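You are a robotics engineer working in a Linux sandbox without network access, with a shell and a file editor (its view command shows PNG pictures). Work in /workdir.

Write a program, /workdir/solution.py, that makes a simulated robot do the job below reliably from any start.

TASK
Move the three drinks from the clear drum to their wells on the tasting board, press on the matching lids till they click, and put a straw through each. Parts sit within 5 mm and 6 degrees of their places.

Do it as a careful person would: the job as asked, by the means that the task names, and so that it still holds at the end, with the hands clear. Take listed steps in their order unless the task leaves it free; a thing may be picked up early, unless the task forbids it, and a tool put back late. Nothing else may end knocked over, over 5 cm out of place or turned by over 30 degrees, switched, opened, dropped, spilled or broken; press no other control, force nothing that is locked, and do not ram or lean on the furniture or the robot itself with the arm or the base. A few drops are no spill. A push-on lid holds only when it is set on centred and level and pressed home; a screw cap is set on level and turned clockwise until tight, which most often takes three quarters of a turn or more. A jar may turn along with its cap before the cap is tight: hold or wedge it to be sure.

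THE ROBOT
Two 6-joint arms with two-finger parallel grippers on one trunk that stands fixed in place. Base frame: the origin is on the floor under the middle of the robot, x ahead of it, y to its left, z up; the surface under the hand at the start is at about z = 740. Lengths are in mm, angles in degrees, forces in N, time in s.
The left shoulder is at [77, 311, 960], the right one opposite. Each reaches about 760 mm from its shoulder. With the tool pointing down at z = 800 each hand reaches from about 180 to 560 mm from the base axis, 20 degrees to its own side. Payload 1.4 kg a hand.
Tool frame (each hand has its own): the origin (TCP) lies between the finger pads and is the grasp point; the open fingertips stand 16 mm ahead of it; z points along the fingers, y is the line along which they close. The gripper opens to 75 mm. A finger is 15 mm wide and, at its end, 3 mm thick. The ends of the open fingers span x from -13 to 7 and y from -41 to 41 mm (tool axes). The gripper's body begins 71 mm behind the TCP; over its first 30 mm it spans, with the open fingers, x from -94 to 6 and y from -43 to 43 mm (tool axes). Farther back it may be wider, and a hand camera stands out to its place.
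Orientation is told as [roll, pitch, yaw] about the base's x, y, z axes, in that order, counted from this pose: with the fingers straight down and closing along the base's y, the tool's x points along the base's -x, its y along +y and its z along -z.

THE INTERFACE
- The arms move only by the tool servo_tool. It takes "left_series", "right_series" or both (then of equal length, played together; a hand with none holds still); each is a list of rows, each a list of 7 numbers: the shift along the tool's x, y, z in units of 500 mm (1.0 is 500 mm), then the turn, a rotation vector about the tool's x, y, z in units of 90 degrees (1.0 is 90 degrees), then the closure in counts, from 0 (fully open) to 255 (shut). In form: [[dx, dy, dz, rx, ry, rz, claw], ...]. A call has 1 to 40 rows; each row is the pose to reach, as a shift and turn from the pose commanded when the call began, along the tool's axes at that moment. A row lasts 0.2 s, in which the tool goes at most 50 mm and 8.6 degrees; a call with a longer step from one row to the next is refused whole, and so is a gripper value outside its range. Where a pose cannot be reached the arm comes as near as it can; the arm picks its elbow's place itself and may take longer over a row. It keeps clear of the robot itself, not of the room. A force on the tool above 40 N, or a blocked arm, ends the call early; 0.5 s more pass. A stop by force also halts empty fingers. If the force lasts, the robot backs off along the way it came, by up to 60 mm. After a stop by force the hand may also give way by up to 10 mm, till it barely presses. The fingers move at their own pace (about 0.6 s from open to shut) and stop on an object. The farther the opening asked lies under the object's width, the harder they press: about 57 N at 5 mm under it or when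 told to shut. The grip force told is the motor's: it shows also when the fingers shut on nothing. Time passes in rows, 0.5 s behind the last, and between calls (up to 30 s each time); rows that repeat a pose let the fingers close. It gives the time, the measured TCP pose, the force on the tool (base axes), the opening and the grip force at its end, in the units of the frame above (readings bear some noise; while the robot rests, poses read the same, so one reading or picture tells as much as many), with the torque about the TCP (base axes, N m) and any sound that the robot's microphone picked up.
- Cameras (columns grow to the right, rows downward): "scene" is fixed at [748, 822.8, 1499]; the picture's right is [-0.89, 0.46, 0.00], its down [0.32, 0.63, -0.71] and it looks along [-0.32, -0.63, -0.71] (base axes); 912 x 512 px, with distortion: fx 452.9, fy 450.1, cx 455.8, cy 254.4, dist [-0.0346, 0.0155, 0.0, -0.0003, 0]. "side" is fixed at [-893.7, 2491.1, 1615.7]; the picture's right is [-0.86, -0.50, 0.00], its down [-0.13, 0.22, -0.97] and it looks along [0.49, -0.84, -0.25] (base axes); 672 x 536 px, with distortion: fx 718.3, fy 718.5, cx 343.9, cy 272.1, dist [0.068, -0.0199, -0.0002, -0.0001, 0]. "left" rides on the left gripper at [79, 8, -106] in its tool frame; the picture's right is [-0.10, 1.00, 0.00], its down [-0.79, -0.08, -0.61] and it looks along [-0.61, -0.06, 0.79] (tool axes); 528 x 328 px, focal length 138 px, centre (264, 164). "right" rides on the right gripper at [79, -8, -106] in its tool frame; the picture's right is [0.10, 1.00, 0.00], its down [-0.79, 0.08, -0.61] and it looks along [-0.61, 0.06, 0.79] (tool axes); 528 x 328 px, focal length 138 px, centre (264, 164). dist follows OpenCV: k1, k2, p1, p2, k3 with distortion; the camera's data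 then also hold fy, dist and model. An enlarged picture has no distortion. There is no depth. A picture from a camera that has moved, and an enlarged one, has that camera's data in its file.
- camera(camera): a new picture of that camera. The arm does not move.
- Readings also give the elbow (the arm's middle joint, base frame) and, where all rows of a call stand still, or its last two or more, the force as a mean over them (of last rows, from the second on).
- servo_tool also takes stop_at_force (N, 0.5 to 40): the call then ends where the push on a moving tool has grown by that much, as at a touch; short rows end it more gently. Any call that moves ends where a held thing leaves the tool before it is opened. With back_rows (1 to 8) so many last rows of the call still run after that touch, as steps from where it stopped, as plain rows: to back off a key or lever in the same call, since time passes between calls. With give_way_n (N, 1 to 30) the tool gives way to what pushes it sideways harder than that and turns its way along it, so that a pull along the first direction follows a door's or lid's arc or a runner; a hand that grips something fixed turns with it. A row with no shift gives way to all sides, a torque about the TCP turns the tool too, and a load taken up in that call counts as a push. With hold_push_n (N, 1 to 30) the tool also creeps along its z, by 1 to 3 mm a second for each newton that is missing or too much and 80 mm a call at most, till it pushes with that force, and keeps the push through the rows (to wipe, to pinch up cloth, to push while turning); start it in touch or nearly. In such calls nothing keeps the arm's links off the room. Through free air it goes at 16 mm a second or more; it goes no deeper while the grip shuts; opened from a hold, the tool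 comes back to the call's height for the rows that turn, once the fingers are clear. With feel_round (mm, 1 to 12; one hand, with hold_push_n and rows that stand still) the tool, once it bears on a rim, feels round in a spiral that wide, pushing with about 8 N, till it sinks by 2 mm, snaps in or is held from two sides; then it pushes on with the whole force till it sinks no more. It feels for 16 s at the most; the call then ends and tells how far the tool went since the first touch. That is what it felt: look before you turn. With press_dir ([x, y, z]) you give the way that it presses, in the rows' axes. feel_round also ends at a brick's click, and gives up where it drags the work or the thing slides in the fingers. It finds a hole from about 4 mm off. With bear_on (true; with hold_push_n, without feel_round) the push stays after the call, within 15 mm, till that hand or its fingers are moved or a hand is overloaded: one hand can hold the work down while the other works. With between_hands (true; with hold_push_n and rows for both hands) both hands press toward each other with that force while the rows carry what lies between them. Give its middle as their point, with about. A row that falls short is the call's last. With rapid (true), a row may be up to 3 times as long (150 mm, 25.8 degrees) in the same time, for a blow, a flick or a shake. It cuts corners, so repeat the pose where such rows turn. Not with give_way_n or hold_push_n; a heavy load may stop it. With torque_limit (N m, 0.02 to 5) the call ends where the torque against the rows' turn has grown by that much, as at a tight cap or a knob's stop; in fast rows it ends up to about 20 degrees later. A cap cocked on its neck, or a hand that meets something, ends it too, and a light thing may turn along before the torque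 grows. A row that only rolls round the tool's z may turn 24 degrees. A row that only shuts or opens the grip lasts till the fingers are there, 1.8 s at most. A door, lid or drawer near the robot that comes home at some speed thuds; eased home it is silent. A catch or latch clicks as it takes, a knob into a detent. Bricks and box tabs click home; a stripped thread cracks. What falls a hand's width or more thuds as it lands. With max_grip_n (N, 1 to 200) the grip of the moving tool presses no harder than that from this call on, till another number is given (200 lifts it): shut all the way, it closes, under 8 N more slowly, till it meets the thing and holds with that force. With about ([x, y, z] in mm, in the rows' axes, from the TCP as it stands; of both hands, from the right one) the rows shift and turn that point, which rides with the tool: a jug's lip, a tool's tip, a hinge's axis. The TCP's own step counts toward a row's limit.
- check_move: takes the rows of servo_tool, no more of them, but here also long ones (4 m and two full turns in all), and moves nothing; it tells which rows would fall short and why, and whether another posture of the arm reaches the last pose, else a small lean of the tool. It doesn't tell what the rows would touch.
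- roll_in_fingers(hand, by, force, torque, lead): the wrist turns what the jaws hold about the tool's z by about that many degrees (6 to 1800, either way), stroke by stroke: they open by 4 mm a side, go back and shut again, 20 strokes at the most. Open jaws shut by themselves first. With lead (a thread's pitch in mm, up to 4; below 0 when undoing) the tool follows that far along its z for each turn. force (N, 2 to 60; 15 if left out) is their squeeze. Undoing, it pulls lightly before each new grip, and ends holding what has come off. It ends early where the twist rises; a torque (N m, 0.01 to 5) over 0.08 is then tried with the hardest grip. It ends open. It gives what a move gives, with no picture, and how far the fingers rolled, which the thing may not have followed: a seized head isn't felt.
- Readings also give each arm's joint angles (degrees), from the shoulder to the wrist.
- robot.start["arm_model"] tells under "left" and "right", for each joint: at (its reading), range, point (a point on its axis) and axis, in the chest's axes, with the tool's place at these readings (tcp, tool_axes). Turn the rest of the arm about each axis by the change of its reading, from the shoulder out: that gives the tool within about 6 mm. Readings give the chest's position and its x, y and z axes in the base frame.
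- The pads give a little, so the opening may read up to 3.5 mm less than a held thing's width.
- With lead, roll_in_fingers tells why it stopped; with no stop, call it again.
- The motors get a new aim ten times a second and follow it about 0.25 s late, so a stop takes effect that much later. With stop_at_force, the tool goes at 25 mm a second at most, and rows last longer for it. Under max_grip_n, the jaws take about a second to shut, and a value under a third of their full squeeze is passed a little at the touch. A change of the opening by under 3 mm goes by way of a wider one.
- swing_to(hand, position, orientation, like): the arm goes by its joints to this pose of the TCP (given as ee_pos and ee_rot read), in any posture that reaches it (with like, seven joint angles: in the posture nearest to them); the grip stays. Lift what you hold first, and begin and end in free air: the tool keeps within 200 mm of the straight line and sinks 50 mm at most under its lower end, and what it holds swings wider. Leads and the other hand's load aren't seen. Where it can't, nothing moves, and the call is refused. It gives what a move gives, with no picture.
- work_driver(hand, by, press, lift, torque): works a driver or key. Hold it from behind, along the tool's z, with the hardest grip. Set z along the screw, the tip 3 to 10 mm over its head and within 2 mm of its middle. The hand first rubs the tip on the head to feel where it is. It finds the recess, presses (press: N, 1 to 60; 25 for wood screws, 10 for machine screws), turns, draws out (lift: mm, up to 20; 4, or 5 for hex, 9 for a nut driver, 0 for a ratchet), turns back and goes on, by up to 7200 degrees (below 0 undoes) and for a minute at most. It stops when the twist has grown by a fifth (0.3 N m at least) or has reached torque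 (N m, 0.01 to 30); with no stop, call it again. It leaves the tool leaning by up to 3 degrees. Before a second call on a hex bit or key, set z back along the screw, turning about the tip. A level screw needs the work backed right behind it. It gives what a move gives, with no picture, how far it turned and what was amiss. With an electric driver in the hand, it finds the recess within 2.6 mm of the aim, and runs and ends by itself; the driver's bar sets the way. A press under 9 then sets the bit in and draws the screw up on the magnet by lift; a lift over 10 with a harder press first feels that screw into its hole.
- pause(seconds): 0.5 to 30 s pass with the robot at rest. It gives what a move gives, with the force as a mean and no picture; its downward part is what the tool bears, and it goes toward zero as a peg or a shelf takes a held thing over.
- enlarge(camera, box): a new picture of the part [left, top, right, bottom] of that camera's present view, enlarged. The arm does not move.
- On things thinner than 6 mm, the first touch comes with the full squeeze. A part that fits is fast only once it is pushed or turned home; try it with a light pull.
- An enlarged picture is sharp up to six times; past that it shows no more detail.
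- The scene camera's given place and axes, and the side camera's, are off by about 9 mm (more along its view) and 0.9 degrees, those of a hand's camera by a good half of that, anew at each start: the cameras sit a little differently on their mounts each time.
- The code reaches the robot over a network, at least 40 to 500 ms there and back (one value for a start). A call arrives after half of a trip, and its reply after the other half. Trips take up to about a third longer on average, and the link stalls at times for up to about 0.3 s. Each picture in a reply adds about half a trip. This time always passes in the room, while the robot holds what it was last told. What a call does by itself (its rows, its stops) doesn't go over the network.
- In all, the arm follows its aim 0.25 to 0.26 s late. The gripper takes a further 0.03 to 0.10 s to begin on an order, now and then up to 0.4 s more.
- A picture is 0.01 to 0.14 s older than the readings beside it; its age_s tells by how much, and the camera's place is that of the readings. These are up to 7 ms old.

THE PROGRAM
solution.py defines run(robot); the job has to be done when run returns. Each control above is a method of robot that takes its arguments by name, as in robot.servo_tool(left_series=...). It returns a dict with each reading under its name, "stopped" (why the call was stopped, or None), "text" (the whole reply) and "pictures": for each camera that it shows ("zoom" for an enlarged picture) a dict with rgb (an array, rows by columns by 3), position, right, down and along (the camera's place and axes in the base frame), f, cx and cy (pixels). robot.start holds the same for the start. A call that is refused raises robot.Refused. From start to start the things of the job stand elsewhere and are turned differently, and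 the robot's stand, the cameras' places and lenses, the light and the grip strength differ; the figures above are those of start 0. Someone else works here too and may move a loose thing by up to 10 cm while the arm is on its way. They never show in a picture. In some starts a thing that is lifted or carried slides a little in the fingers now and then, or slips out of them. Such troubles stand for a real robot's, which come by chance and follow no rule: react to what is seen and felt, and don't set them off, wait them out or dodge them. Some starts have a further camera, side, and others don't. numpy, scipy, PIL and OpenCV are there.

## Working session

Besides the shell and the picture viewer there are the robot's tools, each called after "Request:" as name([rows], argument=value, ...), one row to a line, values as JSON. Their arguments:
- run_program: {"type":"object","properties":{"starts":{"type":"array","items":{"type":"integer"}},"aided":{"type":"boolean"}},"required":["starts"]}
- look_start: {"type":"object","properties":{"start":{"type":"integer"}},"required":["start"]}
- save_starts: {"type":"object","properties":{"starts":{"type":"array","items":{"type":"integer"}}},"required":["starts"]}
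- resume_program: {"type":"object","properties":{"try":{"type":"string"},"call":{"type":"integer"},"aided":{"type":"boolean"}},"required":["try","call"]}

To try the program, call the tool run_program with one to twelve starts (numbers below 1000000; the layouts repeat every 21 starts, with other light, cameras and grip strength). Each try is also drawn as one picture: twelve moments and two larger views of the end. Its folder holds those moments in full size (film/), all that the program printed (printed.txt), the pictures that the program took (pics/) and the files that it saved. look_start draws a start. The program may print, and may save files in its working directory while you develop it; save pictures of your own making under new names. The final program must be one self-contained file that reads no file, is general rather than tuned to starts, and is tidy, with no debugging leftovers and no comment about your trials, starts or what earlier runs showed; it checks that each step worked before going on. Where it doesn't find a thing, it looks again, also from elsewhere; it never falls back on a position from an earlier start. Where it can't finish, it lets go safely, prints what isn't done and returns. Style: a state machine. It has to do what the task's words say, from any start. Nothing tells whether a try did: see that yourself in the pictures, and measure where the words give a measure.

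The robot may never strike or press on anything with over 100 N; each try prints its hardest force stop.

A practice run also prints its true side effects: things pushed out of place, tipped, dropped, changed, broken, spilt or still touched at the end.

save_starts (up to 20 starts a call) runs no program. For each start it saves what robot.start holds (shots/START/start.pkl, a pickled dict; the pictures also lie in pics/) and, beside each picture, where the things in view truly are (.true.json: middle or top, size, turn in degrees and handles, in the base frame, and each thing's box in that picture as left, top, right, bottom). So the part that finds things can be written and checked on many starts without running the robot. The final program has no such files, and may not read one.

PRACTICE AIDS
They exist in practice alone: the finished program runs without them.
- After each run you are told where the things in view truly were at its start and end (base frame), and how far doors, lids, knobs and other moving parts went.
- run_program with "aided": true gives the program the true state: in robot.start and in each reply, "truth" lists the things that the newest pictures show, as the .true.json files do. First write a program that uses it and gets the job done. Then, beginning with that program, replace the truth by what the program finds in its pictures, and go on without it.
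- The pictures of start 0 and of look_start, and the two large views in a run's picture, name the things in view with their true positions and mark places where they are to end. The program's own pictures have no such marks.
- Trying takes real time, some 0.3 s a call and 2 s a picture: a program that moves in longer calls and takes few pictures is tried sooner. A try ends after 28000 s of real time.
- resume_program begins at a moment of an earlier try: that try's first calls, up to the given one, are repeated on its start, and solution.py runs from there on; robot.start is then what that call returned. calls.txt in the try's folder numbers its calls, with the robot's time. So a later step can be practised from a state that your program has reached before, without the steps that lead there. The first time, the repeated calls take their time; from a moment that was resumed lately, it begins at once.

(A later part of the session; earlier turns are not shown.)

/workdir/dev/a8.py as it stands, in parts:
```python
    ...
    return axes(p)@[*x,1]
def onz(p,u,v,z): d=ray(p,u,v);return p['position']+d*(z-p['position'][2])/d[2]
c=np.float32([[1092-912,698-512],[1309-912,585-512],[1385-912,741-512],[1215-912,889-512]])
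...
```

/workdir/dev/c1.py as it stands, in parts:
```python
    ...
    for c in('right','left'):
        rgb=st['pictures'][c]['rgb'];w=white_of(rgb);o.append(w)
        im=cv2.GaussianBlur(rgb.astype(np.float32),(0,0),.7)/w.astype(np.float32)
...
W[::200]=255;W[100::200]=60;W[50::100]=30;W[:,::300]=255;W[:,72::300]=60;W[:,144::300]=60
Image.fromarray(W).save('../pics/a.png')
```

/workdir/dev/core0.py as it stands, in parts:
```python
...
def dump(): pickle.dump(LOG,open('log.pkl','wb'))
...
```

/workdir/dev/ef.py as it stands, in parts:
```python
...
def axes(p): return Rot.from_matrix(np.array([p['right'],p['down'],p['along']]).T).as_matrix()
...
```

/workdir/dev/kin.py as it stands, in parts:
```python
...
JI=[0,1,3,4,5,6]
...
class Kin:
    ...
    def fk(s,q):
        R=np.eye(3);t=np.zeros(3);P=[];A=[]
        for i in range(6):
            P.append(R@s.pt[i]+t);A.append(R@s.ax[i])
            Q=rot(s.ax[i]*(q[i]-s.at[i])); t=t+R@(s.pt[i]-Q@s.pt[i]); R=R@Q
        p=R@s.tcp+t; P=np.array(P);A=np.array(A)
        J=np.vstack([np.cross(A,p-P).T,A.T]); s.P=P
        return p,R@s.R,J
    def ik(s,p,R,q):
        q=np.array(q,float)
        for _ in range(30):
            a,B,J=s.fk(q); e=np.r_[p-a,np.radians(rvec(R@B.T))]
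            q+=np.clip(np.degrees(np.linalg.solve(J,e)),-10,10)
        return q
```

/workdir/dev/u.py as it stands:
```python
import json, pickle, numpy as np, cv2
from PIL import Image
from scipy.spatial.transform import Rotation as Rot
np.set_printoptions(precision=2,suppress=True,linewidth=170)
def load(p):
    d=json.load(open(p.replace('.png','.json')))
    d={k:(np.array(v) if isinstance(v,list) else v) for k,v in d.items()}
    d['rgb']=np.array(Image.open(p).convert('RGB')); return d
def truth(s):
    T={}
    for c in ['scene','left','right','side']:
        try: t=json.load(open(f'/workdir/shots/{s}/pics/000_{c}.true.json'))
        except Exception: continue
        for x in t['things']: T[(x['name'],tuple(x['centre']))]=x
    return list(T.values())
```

View /workdir/pics/a.png

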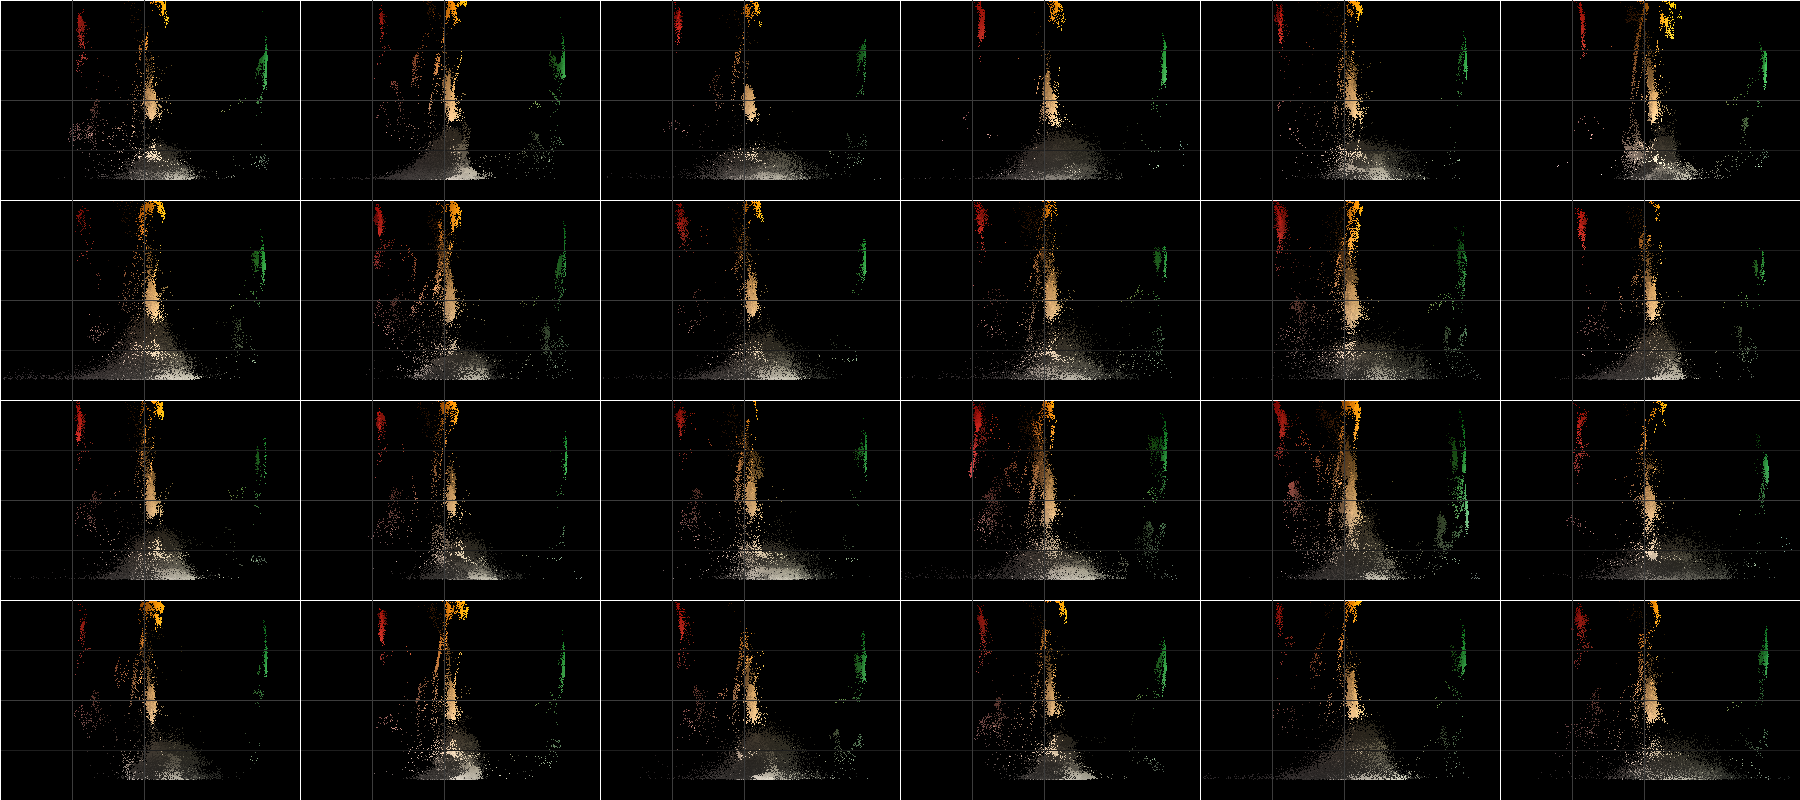

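```bash
cd /workdir; mkdir -p src; cat > src/p1_base.py <<'EOF'
"""Sets up the tasting board: cups into their wells, lids pressed on, a straw through each.

Lengths are in mm, angles in degrees, forces in N. A pose is a 4 x 4 matrix.
"""
import itertools

import cv2
import numpy as np
from scipy.ndimage import gaussian_filter1d

TABLE = 740.0
COLOURS = ("red", "orange", "green")
DRINKS = dict(zip(COLOURS, ("cola", "orange", "lime")))
SIDES = {"left": 1, "right": -1}
UP = np.array([0.0, 0.0, 1.0])

# Sizes of the parts. A part's frame has its origin in the middle of its underside.
BOARD_HALF, BOARD_TOP, WELL_FLOOR = (135.0, 50.0), 30.0, 6.0
WELLS = {colour: np.array([85.0 * (k - 1), 8.0, WELL_FLOOR]) for k, colour in enumerate(COLOURS)}
BLOCK_HALF, BLOCK_TOP = (70.0, 25.0), 50.0
BLOCK_HOLES = [np.array([x, 0.0, 6.0]) for x in (-45.0, 0.0, 45.0)]
CUP_TOP, LID_TOP, LID_FLANGE, STRAW_LENGTH = 86.0, 20.0, 7.5, 140.0
LID_SEAT, STRAW_SEAT = 80.5, 2.0
DRUM_FLOOR, DRUM_RADIUS, DRUM_LOW, DRUM_HIGH = 14.0, 122.5, 50.0, 125.0
LEAFLET_HALF, LEAFLET_LENGTH, LEAFLET_LEAN = 210.0, 297.0, 27.0
FULL_OPENING = 75.0


# ---------------------------------------------------------------- geometry

def rotation(vector):
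    return cv2.Rodrigues(np.radians(np.asarray(vector, float)))[0]


def turn_of(matrix):
    """The rotation vector of a rotation or a pose."""
    m = matrix[:3, :3]
    axis = np.array([m[2, 1] - m[1, 2], m[0, 2] - m[2, 0], m[1, 0] - m[0, 1]]) / 2
    sine = np.linalg.norm(axis)
    return axis * np.degrees(np.arctan2(sine, (np.trace(m) - 1) / 2)) / max(sine, 1e-12)


def pose(place=(0, 0, 0), turn=(0, 0, 0)):
    out = np.eye(4)
    out[:3, :3], out[:3, 3] = rotation(turn), place
    return out


def inverse(a):
    out = np.eye(4)
    out[:3, :3], out[:3, 3] = a[:3, :3].T, -a[:3, :3].T @ a[:3, 3]
    return out


def carry(a, points):
    """The points of frame a, given in the frame that a stands in."""
    return np.asarray(points) @ a[:3, :3].T + a[:3, 3]


def shifted(a, by):
    out = a.copy()
    out[:3, 3] += by
    return out


def lean_of(a):
    """The angle between a frame's z axis and the vertical."""
    return float(np.degrees(np.arccos(np.clip(a[2, 2], -1, 1))))


def tool_pose(place, yaw, tilt, point=(0, 0, 0)):
    """The tool with its own point at a place, its fingers tilted outward and closing level."""
    out = pose(turn=(0, 0, yaw)) @ pose(turn=(0, 180 - tilt, 0))
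    return shifted(out, np.asarray(place) - carry(out, point))


def ramp(values, zero, one):
    return np.clip((values - zero) / (one - zero), 0, 1)


def wrap(angle):
    return (angle + 180) % 360 - 180


def grid(*ticks):
    return np.array(list(itertools.product(*ticks)), float)


def level_offsets(reach, step):
    ticks = np.arange(-round(reach / step), round(reach / step) + 1) * step
    offsets = grid(ticks, ticks, [0])
    return offsets[np.linalg.norm(offsets, axis=1) <= reach + step / 2]


def circles(*rings, count=64):
    """Points on circles round the z axis, each given as (radius, height)."""
    angle = np.linspace(0, 2 * np.pi, count, endpoint=False)
    return np.vstack([np.c_[r * np.cos(angle), r * np.sin(angle), np.full(count, z)] for r, z in rings])


def box_points(half, top):
    return grid(np.linspace(-half[0], half[0], 12), (-half[1], half[1]), (0, top))


def corner_gap(*excess):
    """Signed distance to a solid, from the signed distances to its faces."""
    excess = np.array(excess)
    return np.linalg.norm(np.maximum(excess, 0), axis=0) + np.minimum(excess.max(0), 0)


def box_gap(p, half, top):
    return corner_gap(abs(p[..., 0]) - half[0], abs(p[..., 1]) - half[1], abs(p[..., 2] - top / 2) - top / 2)


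def cone_gap(p, radii, heights):
    return corner_gap(np.hypot(p[..., 0], p[..., 1]) - np.interp(p[..., 2], heights, radii),
                      np.maximum(heights[0] - p[..., 2], p[..., 2] - heights[1]))


def drum_gap(p):
    wall = abs(np.hypot(p[..., 0], p[..., 1]) - DRUM_RADIUS) - 3
    return np.minimum.reduce([cone_gap(p, (128, 128), (0, DRUM_FLOOR)),
                              corner_gap(wall, p[..., 2] - DRUM_LOW),
                              corner_gap(wall, p[..., 2] - DRUM_HIGH, -p[..., 0] - 5)])


def leaflet_gap(p):
    q = p @ rotation((0, LEAFLET_LEAN, 0))
    return corner_gap(-q[..., 0], abs(q[..., 1]) - LEAFLET_HALF, q[..., 2] - LEAFLET_LENGTH, p[..., 0] - 195)


# For each kind of thing: the signed distance to it, and its convex parts with their hues.
GAPS = {
    "board": lambda p: box_gap(p, BOARD_HALF, BOARD_TOP),
    "block": lambda p: box_gap(p, BLOCK_HALF, BLOCK_TOP),
    "cup": lambda p: cone_gap(p, (21, 30), (0, CUP_TOP)),
    "lid": lambda p: np.minimum(cone_gap(p, (32.5, 32.5), (0, LID_FLANGE)), cone_gap(p, (16.7, 16.7), (0, LID_TOP))),
    "straw": lambda p: cone_gap(p, (3.5, 3.5), (0, STRAW_LENGTH)),
    "drum": drum_gap,
    "leaflet": leaflet_gap,
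}
PARTS = {
    "board": [(circles((32, BOARD_TOP - WELL_FLOOR)) + WELLS[c], c) for c in COLOURS]
             + [(box_points(BOARD_HALF, BOARD_TOP), "wood")],
    "block": [(box_points(BLOCK_HALF, BLOCK_TOP), "wood")],
    "cup": [(circles((24.3, 33.4), (28.4, 75.7)), None)],
    "lid": [(circles((32.5, 0), (32.5, 5.4), (31, LID_FLANGE)), None),
            (circles((16.8, LID_FLANGE), (16.7, LID_TOP)), None)],
    "straw": [(circles((3.5, 0), (3.5, STRAW_LENGTH), count=16), "black")],
    "drum": [(circles((128, 0), (128, 9), count=96), "black")],
    "leaflet": [],
}


class Thing:
    """A thing of the scene. Its pose is kept in the world, or in the tool that holds it."""

    def __init__(self, kind, name, colour=None):
        self.kind, self.name, self.colour = kind, name, colour
        self.parts = [(points, hue or colour) for points, hue in PARTS.get(kind, [])]
        self.anchor = None
        self.holder = None
EOF
cat > src/p2_view.py <<'EOF'


# ---------------------------------------------------------------- pictures

def white_of(rgb):
    """The colour of the light surfaces that fill most of a wide picture."""
    pixels = rgb[::3, ::3].reshape(-1, 3).astype(np.float32)
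    high = pixels.max(1)
    pale = pixels[(pixels.min(1) > 0.55 * high) & (high < 250) & (high > 70)]
    if len(pale) < 100:
        return np.full(3, 200, np.float32)
    return np.median(pale[pale.sum(1) >= np.percentile(pale.sum(1), 60)], axis=0)


def sample(image, spots):
    """The image's values at picture coordinates of any shape."""
    x = np.clip(spots[..., 0] - 0.5, 0, image.shape[1] - 1.001)
    y = np.clip(spots[..., 1] - 0.5, 0, image.shape[0] - 1.001)
    i, j = y.astype(int), x.astype(int)
    a, b = (y - i, x - j) if image.ndim == 2 else ((y - i)[..., None], (x - j)[..., None])
    return ((1 - a) * ((1 - b) * image[i, j] + b * image[i, j + 1])
            + a * ((1 - b) * image[i + 1, j] + b * image[i + 1, j + 1]))


class View:
    """One picture, with a map for each hue that tells how well each pixel fits it."""

    def __init__(self, camera, picture):
        self.camera = camera
        self.focal, self.centre = picture["f"], np.array([picture["cx"], picture["cy"]])
        self.rgb = np.asarray(picture["rgb"], np.float32) / camera.white
        self.size = np.array(self.rgb.shape[1::-1])
        hue, saturation, value = cv2.split(cv2.cvtColor(cv2.GaussianBlur(self.rgb, (0, 0), 0.7), cv2.COLOR_RGB2HSV))
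        hue = (hue + 90) % 360 - 90
        coloured = ramp(saturation * value, 0.04, 0.09)
        wood = ramp(saturation, 0.25, 0.42) * ramp(abs(hue - 35), 21, 14) * ramp(saturation * value, 0.08, 0.16)
        self.maps = {
            "red": ramp(saturation, 0.18, 0.42) * ramp(abs(hue), 22, 14) * coloured,
            "green": ramp(saturation, 0.12, 0.35) * ramp(abs(hue - 125), 62, 42) * coloured,
            "orange": wood * (0.4 + 0.6 * ramp(saturation, 0.58, 0.82) * ramp(value, 0.4, 0.62)),
            "wood": wood,
            "black": ramp(value, 0.42, 0.14),
            "grey": ramp(value, 0.75, 0.4),
        }

    def project(self, points):
        """Picture coordinates of points given in the camera's frame."""
        return points[..., :2] / np.maximum(points[..., 2:], 1) * self.focal + self.centre

    def shows(self, spots, margin=2):
        return np.all((spots > margin) & (spots < self.size - margin), axis=-1)

    def blobs(self, hue, level=0.6):
        """The directions, in the camera's frame, of the larger patches of a hue."""
        _, _, stats, middles = cv2.connectedComponentsWithStats((self.maps[hue] > level).astype(np.uint8))
        order = [k for k in np.argsort(-stats[:, 4]) if k and stats[k, 4] >= 25][:10]
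        return [np.r_[(middles[k] + 0.5 - self.centre) / self.focal, 1] for k in order]


class Outline:
    """Points on the edges that a thing shows in a view, with their outward normals."""

    def __init__(self, view, thing, seen_as):
        self.view, self.seen_as = view, seen_as
        pieces = [piece for piece in (self._piece(points, hue) for points, hue in thing.parts) if piece]
        self.points, self.normals, self.hues = np.zeros((0, 3)), np.zeros((0, 2)), np.zeros(0, "U8")
        for points, normals, hue, hull in pieces:
            spots = view.project(carry(seen_as, points))
            keep = np.ones(len(points), bool)
            for _, _, other_hue, other in pieces:
                if other is not hull and other_hue == hue:
                    keep &= [cv2.pointPolygonTest(other, tuple(spot), True) < -1.5 for spot in spots.tolist()]
            self.points = np.vstack([self.points, points[keep]])
            self.normals = np.vstack([self.normals, normals[keep]])
            self.hues = np.r_[self.hues, np.full(keep.sum(), hue)]
        self.scale = view.focal / max(np.median(carry(seen_as, self.points)[:, 2]), 40) if pieces else 1.0

    def _piece(self, points, hue, count=90):
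        points = points[carry(self.seen_as, points)[:, 2] > 20]
        if len(points) < 4:
            return None
        spots = self.view.project(carry(self.seen_as, points)).astype(np.float32)
        order = cv2.convexHull(spots, returnPoints=False)[:, 0]
        corners, hull = points[order], spots[order]
        sides, runs = np.roll(corners, -1, 0) - corners, np.roll(hull, -1, 0) - hull
        ends = np.r_[0, np.cumsum(np.linalg.norm(sides, axis=1) ** 0.75)]
        along = np.interp((np.arange(count) + 0.5) / count * ends[-1], ends, np.arange(len(ends)))
        side = along.astype(int)
        normals = np.c_[runs[side, 1], -runs[side, 0]] / (np.linalg.norm(runs[side], axis=1)[:, None] + 1e-9)
        return corners[side] + sides[side] * (along - side)[:, None], normals, hue, hull

    def keep(self, which):
        self.points, self.normals, self.hues = self.points[which], self.normals[which], self.hues[which]

    def spots(self, shifts=np.zeros(3)):
        """Where the points lie in the picture, after each of the shifts along the camera's axes."""
        return self.view.project(carry(self.seen_as, self.points) + shifts[..., None, :])

    def _fits(self, spots):
        """How well the pixels at spots (..., point, 2) fit their points' hues."""
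        out = np.zeros(spots.shape[:-1])
        for hue in set(self.hues):
            out[..., self.hues == hue] = sample(self.view.maps[hue], spots[..., self.hues == hue, :])
        return out

    def scores(self, shifts, width):
        """For each shift, how clearly the thing's hue lies inside the outline and not outside."""
        if not len(self.points):
            return np.zeros(len(shifts))
        spots, step = self.spots(shifts), self.normals * max(width * self.scale, 1.3)
        return ((self._fits(spots - step) - self._fits(spots + step)) * self.view.shows(spots)).mean(-1)

    def edges(self, shift, span):
        """The edge found near each point, within span pixels, and whether there is one."""
        steps = np.arange(-span - 3, span + 3.1, 0.25)
        rows = np.arange(len(self.points))
        lines = self.spots(shift) + steps[:, None, None] * self.normals
        fall = -4 * gaussian_filter1d(self._fits(lines), 3, axis=0, order=1, mode="nearest")
        rough = np.argmax(fall * np.maximum(1 - 0.6 * (steps / span) ** 2, 0)[:, None], axis=0)
        colours = sample(self.view.rgb, lines) @ np.array([[0.3, 0.3, 0.1], [0.59, -0.3, 0.1], [0.11, 0, -0.2]])
        change = colours[np.minimum(rough + 10, len(steps) - 1), rows] - colours[np.maximum(rough - 10, 0), rows]
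        slope = (gaussian_filter1d(colours, 2.5, axis=0, order=1, mode="nearest") * change).sum(-1)
        slope *= abs(steps[:, None] - steps[rough]) <= 3
        weight = np.maximum(slope - 0.7 * slope.max(0), 0) + 1e-12
        found = self.spots(shift) + self.normals * (steps @ weight / weight.sum(0))[:, None]
        return found, (fall[rough, rows] > 0.05) & self.view.shows(found, 3)


# ---------------------------------------------------------------- estimation

class Belief:
    """A joint Gaussian over named blocks of numbers: poses of things, errors of arms and cameras."""

    def __init__(self):
        self.mean, self.cov, self.slots = np.zeros(0), np.zeros((0, 0)), {}

    def reset(self, key, spread):
        if key not in self.slots:
            self.slots[key] = len(self.mean) + np.arange(len(spread))
            self.mean, self.cov = np.pad(self.mean, (0, len(spread))), np.pad(self.cov, (0, len(spread)))
        self.fade(key, 0, spread)

    def fade(self, key, keep, spread):
        """Keeps a share of what is known about a block and adds fresh doubt."""
        slot = self.slots[key]
        self.mean[slot] *= keep
        self.cov[slot] *= keep
        self.cov[:, slot] *= keep
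        self.cov[slot, slot] += np.square(spread)

    def get(self, key, mean=None):
        return (self.mean if mean is None else mean)[self.slots[key]]

    def pose(self, key, mean=None):
        values = self.get(key, mean)
        return pose(values[:3], values[3:])

    def slopes(self, function, mean, keys):
        """How the pose that function gives moves, as a twist in its outer frame, with these blocks."""
        back, out = inverse(function(mean)), np.zeros((6, len(mean)))
        for k in np.unique(np.concatenate([self.slots[key] for key in keys])):
            nudged = mean.copy()
            nudged[k] += 0.01
            step = function(nudged) @ back
            out[:, k] = np.r_[step[:3, 3], step[2, 1], step[0, 2], step[1, 0]] / 0.01
        return out

    def updated(self, slopes, information, evidence):
        """Mean, covariance and surprise after a measurement of a twist, given in information form."""
        cross = self.cov @ slopes.T
        gain = np.linalg.inv(np.eye(6) + information @ slopes @ cross)
        pull = gain @ evidence
        cov = self.cov - cross @ gain @ information @ cross.T
        return self.mean + cross @ pull, (cov + cov.T) / 2, float(pull @ slopes @ cross @ pull)
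EOF
cat > dev/t1.py <<'EOF'
import pickle,sys,time
exec(open('../src/p1_base.py').read()+open('../src/p2_view.py').read())
from PIL import Image
np.set_printoptions(precision=2,suppress=True,linewidth=170)
def told(p):
    T=np.eye(4);u,_,v=np.linalg.svd(np.array([p['right'],p['down'],p['along']]).T);T[:3,:3]=u@v;T[:3,3]=p['position'];return T
class Cam: pass
def run(name,show=()):
    L=pickle.load(open(f'../runs/{name}/log.pkl','rb'));st=pickle.load(open(f'../runs/{name}/start.pkl','rb'))
    B=Belief();things=[]
    for t in st['truth']:
        kind=t['name'].split()[-1];c=t['name'].split()[0];c=dict(cola='red',lime='green').get(c,c)
        if kind=='leaflet':continue
        th=Thing(kind,t['name'],c);th.anchor=pose([*t['centre'][:2],t['foot_top_z'][0]],[0,0,t['yaw']]);things.append(th)
    th=Thing('block','block');th.anchor=shifted([t for t in things if t.kind=='straw'][1].anchor,[0,0,-6]);things.append(th)
    things.sort(key=lambda t:['board','lid','block','cup','straw'].index(t.kind))
    for t in things:B.reset(t,[.3,.3,.01,.001,.001,.3])
    where=lambda t,m=None:t.anchor@B.pose(t,m)
    out=[];ims=[]
    for i,e in enumerate([e for e in L if e['k']=='pic' and e['tag']=='full']):
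        cam=Cam();cam.white=white_of(st['pictures'][e['arm']]['rgb']);V=View(cam,e['pic']);T0=told(e['pic'])
        B.reset('cam',[10]*3+[3]*3);im=cv2.resize(e['pic']['rgb'],None,fx=3,fy=3,interpolation=cv2.INTER_CUBIC);rep=[]
        for t in things:
            f=lambda m:inverse(T0@B.pose('cam',m))@where(t,m)
            def outl(m):
                o=Outline(V,t,f(m));o.keep(V.shows(o.spots()))
                X=carry(where(t,m),o.points);C=(T0@B.pose('cam',m))[:3,3];d=C-X;d/=np.linalg.norm(d,axis=1)[:,None]
                P=X[:,None]+d[:,None]*np.arange(2,200,5.)[:,None]
                o.keep(np.min([GAPS[u.kind](carry(inverse(where(u)),P)).min(1,initial=99) for u in things if u is not t],0)>1.5);return o
            m=B.mean.copy();o=outl(m)
            if len(o.points)<30:continue
            S=level_offsets(30 if not rep else 6,2.5)@T0[:3,:3];sc=o.scores(S,2.5);s=S[sc.argmax()]
            if sc.max()<.15:continue
            for span in(4,2,1.5):
                E,ok=o.edges(s,max(2,span*o.scale));s=np.zeros(3)
                for it in range(3):
                    G=B.slopes(f,m,['cam',t]);Y=carry(f(m),o.points);r=((E-V.project(Y))*o.normals).sum(1)
                    g=np.c_[o.normals,-(o.normals*Y[:,:2]).sum(1)/Y[:,2]]*V.focal/Y[:,2:];J=np.c_[g,np.cross(Y,g)]
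                    sg=np.hypot(.3,.12*o.scale);w=ok/(1+(r/(sg*(1.5 if span<4 or it else 30)))**2)/sg**2/6
                    H=J.T@(J*w[:,None]);m,cov,chi=B.updated(G,H,J.T@(w*r)+H@G@(m-B.mean))
                last=o;o=outl(m)
            inl=ok&(abs(r)<3*sg)
            for p,k in zip(E,inl):cv2.circle(im,(int(p[0]*3),int(p[1]*3)),1,(0,0,255) if k else (255,0,255),-1)
            if inl.mean()>.5: B.mean,B.cov=m,cov;rep.append(f'{t.kind[:2]}{(t.colour or "")[:1]} {sc.max():.2f} {inl.mean():.2f} {r[inl].mean():+.2f} {chi:.0f}')
        T=T0@B.pose('cam');sd=np.sqrt(np.diag(B.cov))[B.slots['cam']]
        out.append(dict(arm=e['arm'],q=e['q'],p=e['p'],R=e['R'],cp=e['cp'],cR=e['cR'],T0=T0,T=T,sd=sd,cov=B.cov[np.ix_(B.slots['cam'],B.slots['cam'])]))
        if i in show: print(i,B.get('cam'),sd,'|'.join(rep));ims.append(im)
    if ims:Image.fromarray(np.vstack([i[:800] for i in ims[:2]])).save('../pics/a.png')
    pickle.dump(out,open(f'cal_{name}.pkl','wb'))
t=time.time()
run('008_start11',(3,45,10,50));print(time.time()-t)
run('008_start30');run('008_start39')
EOF
cd dev; python3 t1.py
```

```text
3 [ 7.15  0.55  6.17  1.24 -1.07  1.17] [0.37 0.49 0.23 0.09 0.04 0.03] bot 0.51 0.87 -0.07 2|lir 0.93 1.00 -0.28 3|lio 0.69 0.83 -0.24 2|lig 0.96 1.00 -0.18 0|bl 0.73 0.87 -0.08 1|cur 0.76 0.78 -0.21 2|cuo 0.27 0.77 -0.15 0|cug 0.43 0.71 -0.34 0|stb 0.43 1.00 -0.59 0|stb 0.46 0.97 -0.59 0|stb 0.44 0.55 -0.22 0
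10 [ 5.41 -3.34  5.27  0.08 -1.08  0.52] [0.8  0.77 0.37 0.12 0.12 0.12] bot 0.61 0.81 -0.04 3|lir 0.46 0.81 -0.24 16|lio 0.79 0.97 -0.06 0|bl 0.70 0.79 -0.13 0|cug 0.31 0.62 -0.08 0
45 [-3.61 -0.07  9.32  2.84 -0.84 -2.23] [0.34 0.41 0.43 0.1  0.06 0.05] bot 0.23 0.88 -0.06 2|lio 0.79 0.97 -0.05 1|lig 0.97 1.00 -0.09 0|bl 0.94 0.98 -0.07 1|stb 0.86 0.95 -0.45 1|stb 0.89 0.98 -0.43 1|stb 0.91 1.00 -0.43 0
50 [-5.83  4.83  6.24  3.02 -1.37 -1.05] [0.37 0.52 0.35 0.1  0.05 0.04] bot 0.35 0.68 -0.04 2|lir 0.99 0.93 +0.11 14|lio 0.85 1.00 +0.00 1|lig 0.97 0.94 -0.14 0|bl 0.78 0.95 -0.02 0|cur 0.70 0.54 -0.20 0|cuo 0.37 0.66 +0.04 1|cug 0.69 0.72 -0.18 1|stb 0.64 1.00 -0.33 0|stb 0.70 1.00 -0.31 0|stb 0.66 1.00 -0.45 0
13.129374027252197
```

View /workdir/pics/a.png

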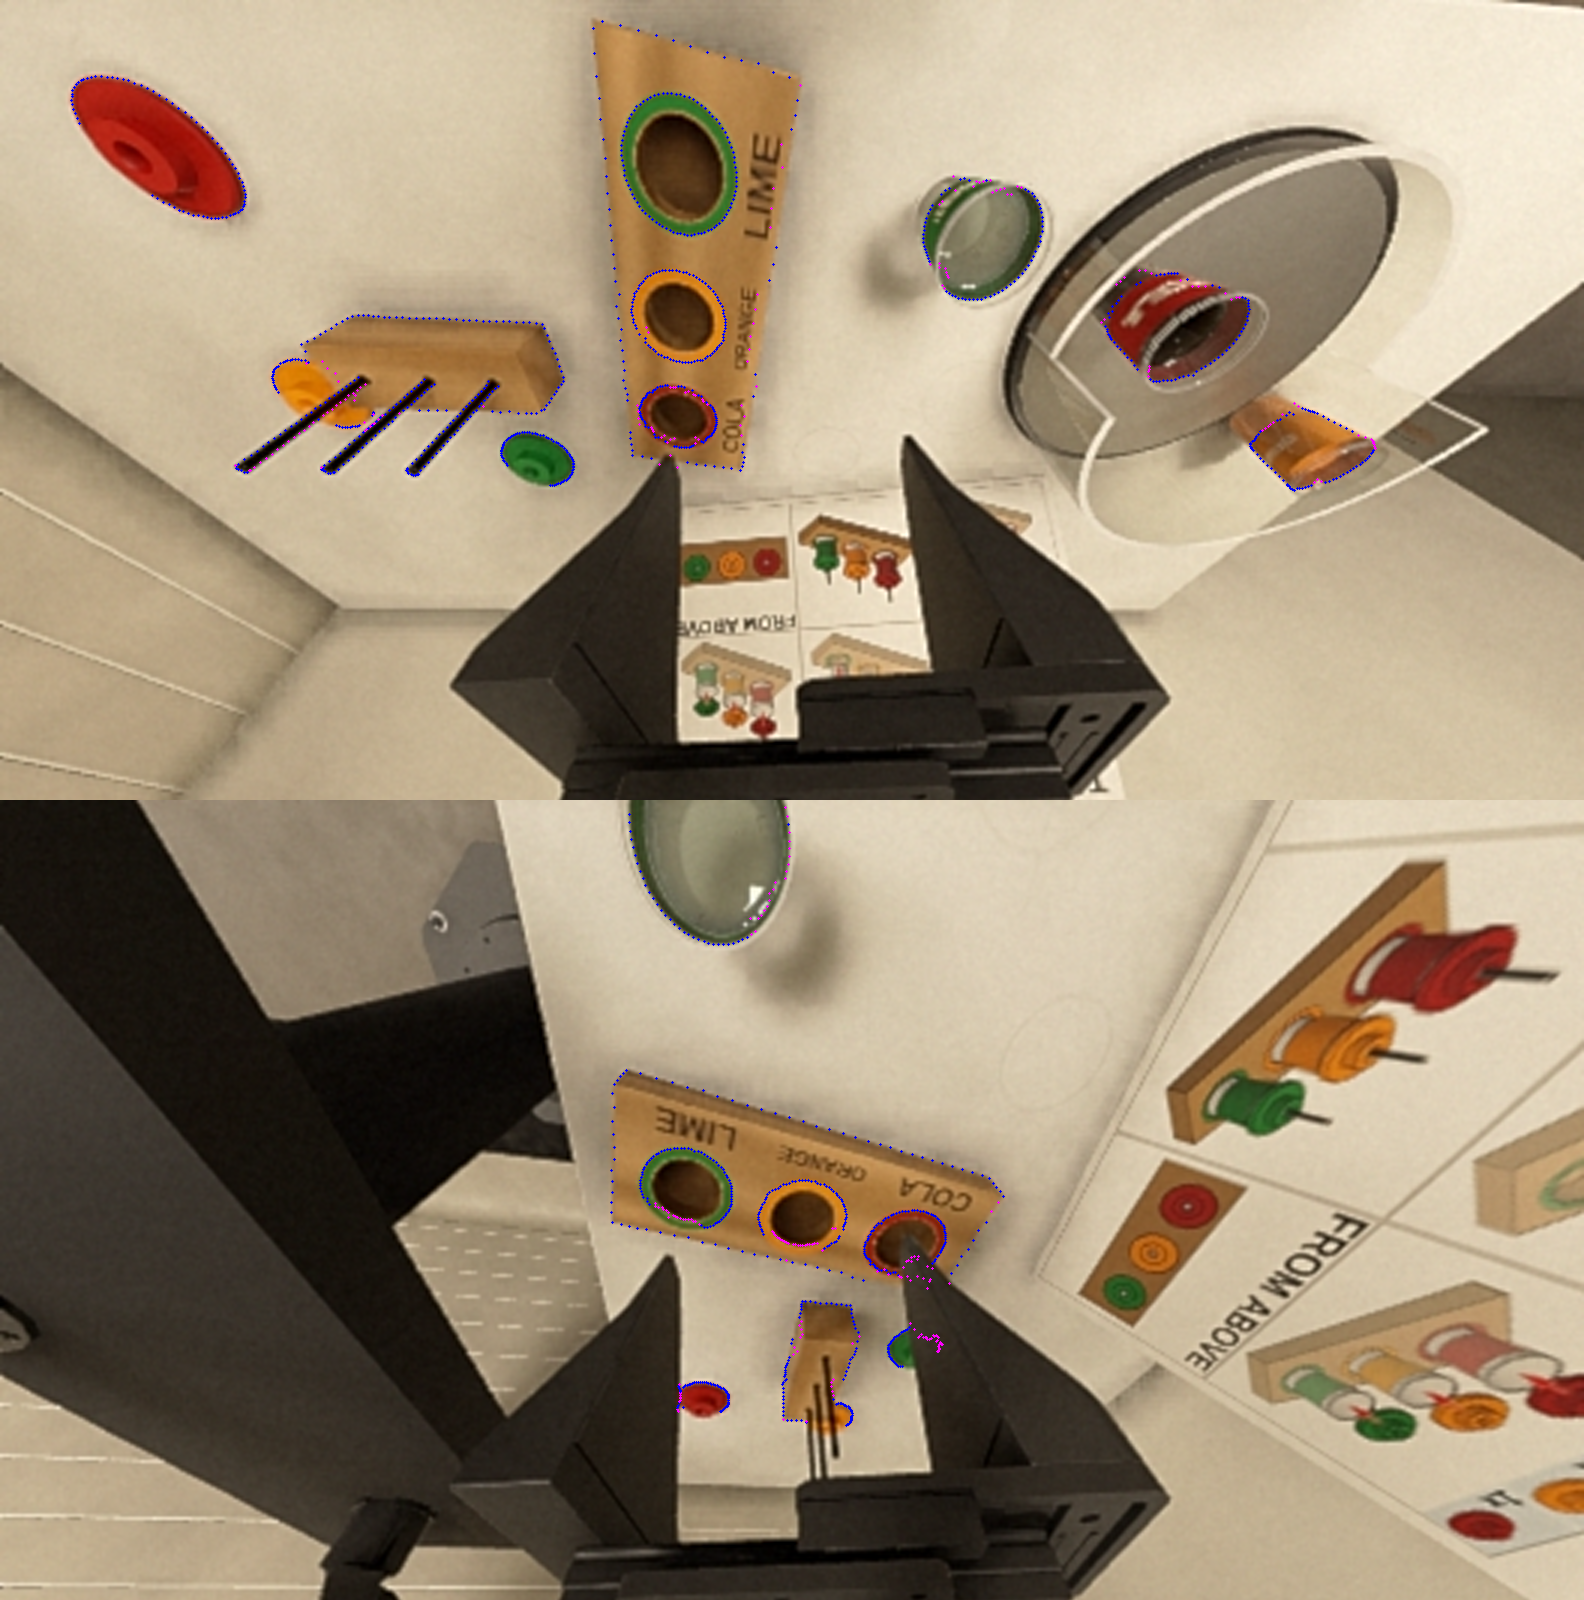

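```bash
cd /workdir/dev; python3 - <<'EOF'
s=open('../src/p2_view.py').read()
s=s.replace("colours = sample(self.view.rgb, lines) @","colours = sample(self.view.light, lines) @").replace("rough + 10","rough + 6").replace("rough - 10","rough - 6").replace("steps[rough]) <= 3","steps[rough]) <= 2.25")
s=s.replace("        self.size = np","        self.light = self.rgb ** 1.8\n        self.size = np")
open('../src/p2_view.py','w').write(s)
EOF
python3 t1.py | cut -c1-400; cat > a9.py <<'EOF'
from ef import *
def Tm(p,R): T=np.eye(4);T[:3,:3]=R;T[:3,3]=p;return T
rr=lambda v:cv2.Rodrigues(np.radians(v))[0]
import kin; kin.rot=rr
P6=lambda x:Tm(x[:3],rr(x[3:]))
for run in('008_start11','008_start30','008_start39'):
  D0=pickle.load(open(f'cal_{run}.pkl','rb'));st=pickle.load(open(f'../runs/{run}/start.pkl','rb'))
  for arm in('left','right'):
    K=Kin(st,arm);D=[d for d in D0 if d['arm']==arm and d['sd'][:3].max()<.9]
    for d in D:
        d['qq']=q=K.ik(d['p'],d['R'],d['q'][JI]);d['dq']=K.ik(d['cp'],d['cR'],q)-q
        p,R,J=K.fk(q);d['M']=np.linalg.inv(Tm(p,R))@d['T0'];P=K.P;A=J[3:].T
        ms=[(1.5,(P[1]+P[2])/2,1),(1.,(P[2]+P[3])/2,2),(.45,(P[3]+P[4])/2,3),(.4,P[5],4),(.7,p+R@[-45,0,-90],5)]
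        d['g']=np.array([sum(m*9.81*np.cross(c-P[j],[0,0,-1])@A[j]/1000 for m,c,k in ms if k>=j) for j in range(6)])
        d['W']=np.linalg.inv(np.linalg.cholesky(d['cov']+np.diag([.5]*3+[.1]*3)**2))
        d['s']=np.clip(d['dq']/[.3,1.6,1,1,.9,.9],-1,1)
    def err(x,d):
        q=d['qq']+x[:6]+x[6:12]*d['g']+x[12:18]*d['s']+x[27:33]*np.tanh(d['g']/.1)
        p,R,_=K.fk(q);T=Tm(p+x[24:27],R)@d['M']@P6(x[18:24]);E=np.linalg.inv(T)@d['T'];return np.r_[E[:3,3],np.degrees(cv2.Rodrigues(E[:3,:3])[0].ravel())]
    for nm,(a,b,c) in dict(off=(0,0,0),sag=(1,0,0),all=(1,1,1)).items():
        sg=np.r_[[2]*6,[1*a+1e-4]*6,[.5*b+1e-4]*6,[4]*3,[2]*3,[2]*3,[.5*c+1e-4]*6]
        r=least_squares(lambda x:np.r_[np.concatenate([d['W']@err(x*sg,d) for d in D]),x],np.zeros(33),loss='soft_l1',max_nfev=8);x=r.x*sg
        E=np.array([err(x,d) for d in D]);print(run,arm,len(D),nm,np.median(abs(E),0)*1.48)
        if nm=='all':print('    off',x[:6],'sag',x[6:12],'fric',x[12:18],'\n    gb',x[27:33],'cam',x[18:24],x[24:27])
EOF
python3 a9.py
```

```text
3 [ 6.91  0.61  6.49  1.27 -1.04  1.16] [0.36 0.46 0.22 0.09 0.04 0.03] bot 0.51 0.94 -0.03 2|lir 1.00 1.00 -0.12 0|lio 0.70 1.00 -0.20 1|lig 0.95 1.00 -0.08 1|bl 0.70 0.89 -0.08 0|cur 0.74 0.83 -0.12 1|cuo 0.26 0.78 -0.11 0|cug 0.41 0.76 -0.24 0|stb 0.43 0.98 -0.36 0|stb 0.46 0.98 -0.35 0|stb 0.43 0.95 -0.38 0
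10 [ 5.46 -3.8   5.92  0.04 -1.09  0.54] [0.8  0.81 0.35 0.13 0.12 0.11] bot 0.60 0.93 +0.01 2|lir 0.96 0.82 -0.15 3|bl 0.67 0.87 -0.05 0|cug 0.30 0.64 -0.12 1
45 [-3.36 -0.31  9.79  2.88 -0.85 -2.23] [0.32 0.38 0.41 0.09 0.06 0.04] bot 0.22 0.95 -0.04 2|lio 0.91 0.97 +0.02 0|lig 0.97 1.00 -0.06 0|bl 0.93 0.98 -0.11 1|stb 0.86 0.98 -0.35 0|stb 0.91 0.98 -0.32 1|stb 0.92 1.00 -0.31 0
50 [-5.81  4.55  6.81  3.01 -1.35 -1.04] [0.35 0.49 0.33 0.09 0.05 0.04] bot 0.35 0.85 -0.01 2|lir 0.98 0.88 +0.09 4|lio 0.86 1.00 +0.04 0|lig 0.97 1.00 -0.08 0|bl 0.80 0.98 -0.04 0|cur 0.71 0.59 -0.13 0|cuo 0.37 0.68 +0.06 1|cug 0.68 0.79 -0.17 0|stb 0.64 1.00 -0.24 0|stb 0.71 0.98 -0.25 0|stb 0.66 1.00 -0.33 0
11.975647687911987
008_start11 left 24 off [0.76 0.49 0.61 0.23 0.41 0.26]
008_start11 left 24 sag [1.13 0.86 0.83 0.32 0.42 0.25]
008_start11 left 24 all [0.97 0.6  1.2  0.23 0.17 0.25]
    off [-0.51  0.79 -0.02 -0.11 -0.86 -1.59] sag [ 0.   -0.05  0.08  0.09 -0.13  0.  ] fric [-0.22 -0.14 -0.06 -0.03 -0.14 -0.16] 
    gb [-0.    0.05 -0.    0.   -0.05  0.  ] cam [ 2.1   1.45  3.6   0.11 -0.29  0.43] [ 0.51  0.11 -0.04]
008_start11 right 34 off [1.3  1.71 1.63 0.19 0.22 0.16]
008_start11 right 34 sag [1.22 2.31 1.61 0.25 0.28 0.18]
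008_start11 right 34 all [1.58 3.52 2.98 0.33 0.21 0.23]
    off [-0.49  1.1  -0.03  1.6   1.35 -0.2 ] sag [ 0.    0.09 -0.13  0.16 -0.17  0.  ] fric [-0.19 -0.13  0.03 -0.02  0.08 -0.1 ] 
    gb [ 0.    0.07 -0.    0.1  -0.19  0.  ] cam [-0.12  3.24  2.95 -0.06 -0.15 -0.4 ] [0.75 0.37 0.38]
008_start30 left 16 off [0.82 0.89 0.42 0.16 0.37 0.14]
008_start30 left 16 sag [2.42 3.9  1.27 0.64 0.36 0.41]
008_start30 left 16 all [2.54 3.96 1.17 0.67 0.35 0.39]
    off [ 0.38 -0.14  0.02 -0.71  0.45  0.44] sag [ 0.    0.02  0.06 -0.04  0.01 -0.  ] fric [-0.05  0.01 -0.01 -0.01 -0.05 -0.01] 
    gb [-0.   -0.01  0.   -0.04 -0.   -0.  ] cam [-0.85 -0.71 -0.19 -0.67  0.06  0.05] [-0.16 -0.06 -0.16]
008_start30 right 36 off [0.94 1.24 1.13 0.21 0.17 0.2 ]
008_start30 right 36 sag [0.81 0.98 0.67 0.17 0.14 0.13]
008_start30 right 36 all [0.68 0.84 0.52 0.14 0.12 0.13]
    off [-0.07 -0.57 -1.59 -0.87  1.26  0.32] sag [ 0.    0.09  0.27 -0.11  0.7  -0.  ] fric [-0.18 -0.08  0.   -0.01 -0.1  -0.07] 
    gb [-0.   -0.05 -0.1  -0.06 -0.15  0.01] cam [-0.53 -2.99 -3.53  0.37 -0.26  0.97] [-6.78  2.08  0.58]
008_start39 left 21 off [1.31 0.98 0.55 0.18 0.35 0.29]
008_start39 left 21 sag [1.44 0.7  0.68 0.17 0.32 0.32]
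008_start39 left 21 all [1.94 1.01 0.86 0.17 0.4  0.22]
    off [ 0.9   0.39 -0.12 -0.29  2.7   0.88] sag [ 0.    0.   -0.01  0.17 -0.05 -0.  ] fric [-0.16 -0.06 -0.02  0.03 -0.11 -0.13] 
    gb [ 0.    0.02 -0.01 -0.   -0.06 -0.  ] cam [-1.47  2.35  3.05  0.4  -0.24 -0.2 ] [ 0.31 -0.09 -0.08]
008_start39 right 31 off [1.94 4.35 1.46 0.28 0.18 0.18]
008_start39 right 31 sag [3.33 9.38 6.98 0.77 0.24 0.34]
008_start39 right 31 all [ 4.23 10.28  5.38  0.65  0.32  0.43]
    off [ 0.05 -0.64  0.1  -0.57  0.69 -1.02] sag [-0.   -0.15  0.26 -0.    0.17 -0.  ] fric [-0.06  0.05 -0.05 -0.01 -0.18  0.03] 
    gb [ 0.   -0.04  0.01 -0.04  0.21 -0.  ] cam [-0.21 -2.48 -3.15  1.14 -0.27 -1.27] [-0.28 -0.31 -0.17]
```

```bash
cd /workdir/dev; python3 - <<'EOF'
s=open('a9.py').read()
s=s[:s.index("    for nm,(a,b,c)")]+'''
    f=lambda x:np.array([err(x,d) for d in D]);E0=f(np.zeros(33));JJ=np.stack([(f(np.eye(33)[k]*.1)-E0)/.1 for k in range(33)],-1);W=np.array([d['W'] for d in D])
    o=[]
    for nm,(a,b,c) in dict(off=(0,0,0),sag=(1,0,0),fr=(1,1,0),all=(1,1,1)).items():
        sg=np.r_[[2]*6,[1*a+1e-4]*6,[.5*b+1e-4]*6,[4]*3,[2]*3,[2]*3,[.5*c+1e-4]*6]
        A=(W@JJ*sg);b=(W@E0[...,None])[...,0];w=np.ones(len(D))
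        for it in range(10):
            A2=(A*w[:,None,None]).reshape(-1,33);x=-np.linalg.solve(A2.T@A2+np.eye(33),A2.T@(b*w[:,None]).ravel());w=1/np.sqrt(1+((b+A@x)**2).sum(1)/15)
        x=x*sg;E=E0+JJ@x;o.append(np.median(abs(E),0)*1.48)
    print(run,arm,len(D),*o);print('    off',x[:6],'sag',x[7:11],'fric',x[12:18],'gb',x[28:32],'cam',x[18:24],x[24:27])
'''
open('a9.py','w').write(s)
EOF
python3 a9.py
```

```text
008_start11 left 24 [0.88 0.58 0.79 0.27 0.38 0.23] [1.12 0.31 0.8  0.32 0.34 0.25] [0.93 0.45 0.51 0.23 0.18 0.22] [0.94 0.49 0.52 0.22 0.18 0.22]
    off [-0.49 -0.27  0.05  0.19 -0.81 -1.45] sag [ 0.02  0.06  0.47 -0.48] fric [-0.18 -0.18 -0.16 -0.11 -0.19 -0.12] gb [-0.02  0.    0.06  0.23] cam [ 2.35 -0.52  5.47 -0.05 -0.35  0.52] [ 1.85 -1.01 -0.57]
008_start11 right 34 [0.96 1.06 1.11 0.17 0.18 0.14] [0.92 0.92 0.87 0.15 0.2  0.13] [0.46 0.79 0.58 0.13 0.09 0.1 ] [0.46 0.8  0.58 0.13 0.08 0.1 ]
    off [-0.02 -0.37 -1.15  2.83  1.19  0.25] sag [ 0.07  0.28 -0.08  0.28] fric [-0.19 -0.15 -0.03 -0.04 -0.09 -0.07] gb [-0.02 -0.07  0.19 -0.03] cam [ 0.77  0.57  7.11 -0.36 -0.28 -0.72] [12.13  0.58 -0.28]
008_start30 left 16 [1.1  0.74 0.76 0.16 0.38 0.15] [0.99 0.65 0.71 0.14 0.36 0.09] [0.61 0.46 0.36 0.1  0.09 0.15] [0.65 0.48 0.32 0.11 0.1  0.16]
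    off [ 0.18 -0.31  0.04 -1.09  0.87  0.59] sag [ 0.04 -0.06  0.4   0.38] fric [-0.18 -0.09 -0.03 -0.05 -0.23 -0.11] gb [-0.02  0.    0.09 -0.22] cam [-2.03 -2.3   1.22 -0.49 -0.42  0.08] [-5.59 -0.33 -1.83]
008_start30 right 36 [0.98 1.05 1.09 0.2  0.16 0.18] [0.8  0.81 0.82 0.16 0.14 0.13] [0.57 0.88 0.54 0.14 0.12 0.15] [0.57 0.88 0.54 0.14 0.12 0.15]
    off [ 0.09 -1.02 -0.85 -1.06  1.26  0.42] sag [ 0.11  0.21 -0.02  0.32] fric [-0.17 -0.08  0.   -0.01 -0.1  -0.07] gb [-0.06 -0.05 -0.05  0.  ] cam [-0.81 -2.56 -3.64  0.28 -0.33  0.98] [-5.49  1.53  0.43]
008_start39 left 21 [1.51 1.04 0.57 0.21 0.38 0.26] [1.41 1.04 0.57 0.2  0.37 0.27] [0.95 0.94 0.42 0.18 0.19 0.24] [0.92 0.97 0.5  0.16 0.19 0.23]
    off [ 0.82 -0.68 -0.23 -0.56  2.48  0.88] sag [ 0.03  0.11  0.18 -0.5 ] fric [-0.2  -0.13 -0.07 -0.03 -0.2  -0.14] gb [-0.04 -0.01  0.49  0.1 ] cam [-1.71  3.72  5.26  0.47 -0.17 -0.03] [ 0.99  0.02 -2.44]
008_start39 right 31 [0.68 1.12 1.02 0.15 0.2  0.12] [0.64 1.04 0.64 0.1  0.15 0.1 ] [0.52 0.99 0.56 0.14 0.1  0.09] [0.52 0.99 0.56 0.14 0.1  0.09]
    off [ 0.26 -0.64  0.96 -1.32  1.56 -1.  ] sag [ 0.09 -0.14  0.34  0.11] fric [-0.17 -0.1  -0.02 -0.03 -0.14 -0.1 ] gb [-0.04  0.06 -0.07 -0.  ] cam [ -1.06  -8.71 -14.16   0.44  -0.1   -0.49] [-4.93  3.36  1.31]
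```

```bash
cd /workdir/dev; cat > t2.py <<'EOF'
import pickle,sys,time
exec(open('../src/p1_base.py').read()+open('../src/p2_view.py').read())
from PIL import Image
from scipy.optimize import least_squares
np.set_printoptions(precision=2,suppress=True,linewidth=170)
class Cam: pass
def mount(sg):
    T=np.eye(4);u,_,v=np.linalg.svd(np.array([[-.0973*sg,.9953,0],[-.7875,-.077*sg,-.6114],[-.6086,-.0595*sg,.7913]]).T);T[:3,:3]=u@v;T[:3,3]=[79,7.85*sg,-106.65];return T
def tip(sh,w,s):
    t0,t1,t2,g0,g1,g2=sh
    P=[(6.5,14,g0,t0),(5.9,15.4,g0,t0),(4.5,16,g0,t0),(-5,16,g0,t0),(-6.5,15,g0,t0),(6.5,-8,g1,t1),(-26,-8,g2,t2)]
    return np.array([[x,s*(w/2+y),z] for x,z,a,b in P for y in(a,b)])
D=[]
for k,name in enumerate(('008_start11','008_start30','008_start39')):
    L=pickle.load(open(f'../runs/{name}/log.pkl','rb'));st=pickle.load(open(f'../runs/{name}/start.pkl','rb'))
    for e in L:
        if e['k']=='pic' and e['tag']=='fingers' and e['w']>10:
            c=Cam();c.white=white_of(st['pictures'][e['arm']]['rgb']);D.append((2*k+(e['arm']=='right'),SIDES[e['arm']],e['w'],View(c,e['pic']),e['pic']['rgb']))
print([d[2] for d in D[:10]])
x=np.r_[2.3,5.7,5.7,0,0,0,np.zeros(36)]
def prep(x,first):
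    M=[]
    for c,sg,w,V,_ in D:
        T=inverse(mount(sg)@pose(x[6+6*c:9+6*c],x[9+6*c:12+6*c]))
        for s in(1,-1):
            t=Thing('f','f');t.parts=[(tip(x[:6],w,s),'grey')];o=Outline(V,t,T);o.keep((o.points[:,2]>-6.5)&V.shows(o.spots()))
            S=level_offsets(10 if first else 0,.7);sh=S[o.scores(S,.8).argmax()];E,ok=o.edges(sh,4 if first else 2.5);M.append((c,sg,w,V,s,E[ok],o.normals[ok]))
    return M
def res(x,M):
    out=[]
    for c,sg,w,V,s,E,n in M:
        T=inverse(mount(sg)@pose(x[6+6*c:9+6*c],x[9+6*c:12+6*c]));uv=V.project(carry(T,tip(x[:6],w,s)))
        out.append(((E*n).sum(1)-(n@uv.T).max(1))/.4)
    return np.r_[np.concatenate(out),3*x[6:]/np.tile([3,3,3,.3,.3,.3],6),x[2]-5.7]
for it in range(5):
    M=prep(x,it<2);r=least_squares(res,x,args=(M,),loss='soft_l1');x=r.x;print(x[:6],np.median(abs(r.fun))*.4)
print(x[6:].reshape(6,6))
ims=[]
for i in(2,4,17,22):
    c,sg,w,V,rgb=D[i];T=inverse(mount(sg)@pose(x[6+6*c:9+6*c],x[9+6*c:12+6*c]));im=cv2.resize(rgb,None,fx=3,fy=3,interpolation=cv2.INTER_CUBIC)
    for s in(1,-1):
        uv=V.project(carry(T,tip(x[:6],w,s)));cv2.polylines(im,[cv2.convexHull((uv*3).astype(np.int32))],True,(255,0,0),1)
        u,v=(uv[0]*3).astype(int);ims.append(cv2.getRectSubPix(im,(200,450),(float(u),float(v+190))))
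Image.fromarray(np.hstack(ims)).save('../pics/a.png')
EOF
python3 t2.py
```

```text
[75.0, 75.0, 75.0, 46.0, 16.0, 74.8, 75.0, 46.0, 16.0, 74.5]
[2.57 6.36 5.7  0.16 0.06 0.44] 0.3280653090319845
[ 2.54  6.67  5.7   0.1  -0.08  0.37] 0.2557299384094449
[ 2.62  6.83  5.7   0.12 -0.12  0.34] 0.23970912205702177
[ 2.59  6.95  5.7   0.09 -0.05  0.37] 0.226147320876521
[ 2.67  6.47  5.7   0.14 -0.05  0.24] 0.2164903361501871
[[  0.19  -1.57   6.34  -0.16   0.46  -0.1 ]
 [ -0.53  -0.28   8.43  -0.6   -0.36  -0.83]
 [ -2.91  -3.36   2.7   -0.29  -0.22  -0.04]
 [ -2.53  -4.12  -2.14   0.14  -0.18   0.41]
 [ -2.45   0.83   6.82  -0.11   0.05  -0.07]
 [ -0.76  -8.89 -12.04   0.91  -0.31  -0.24]]
```

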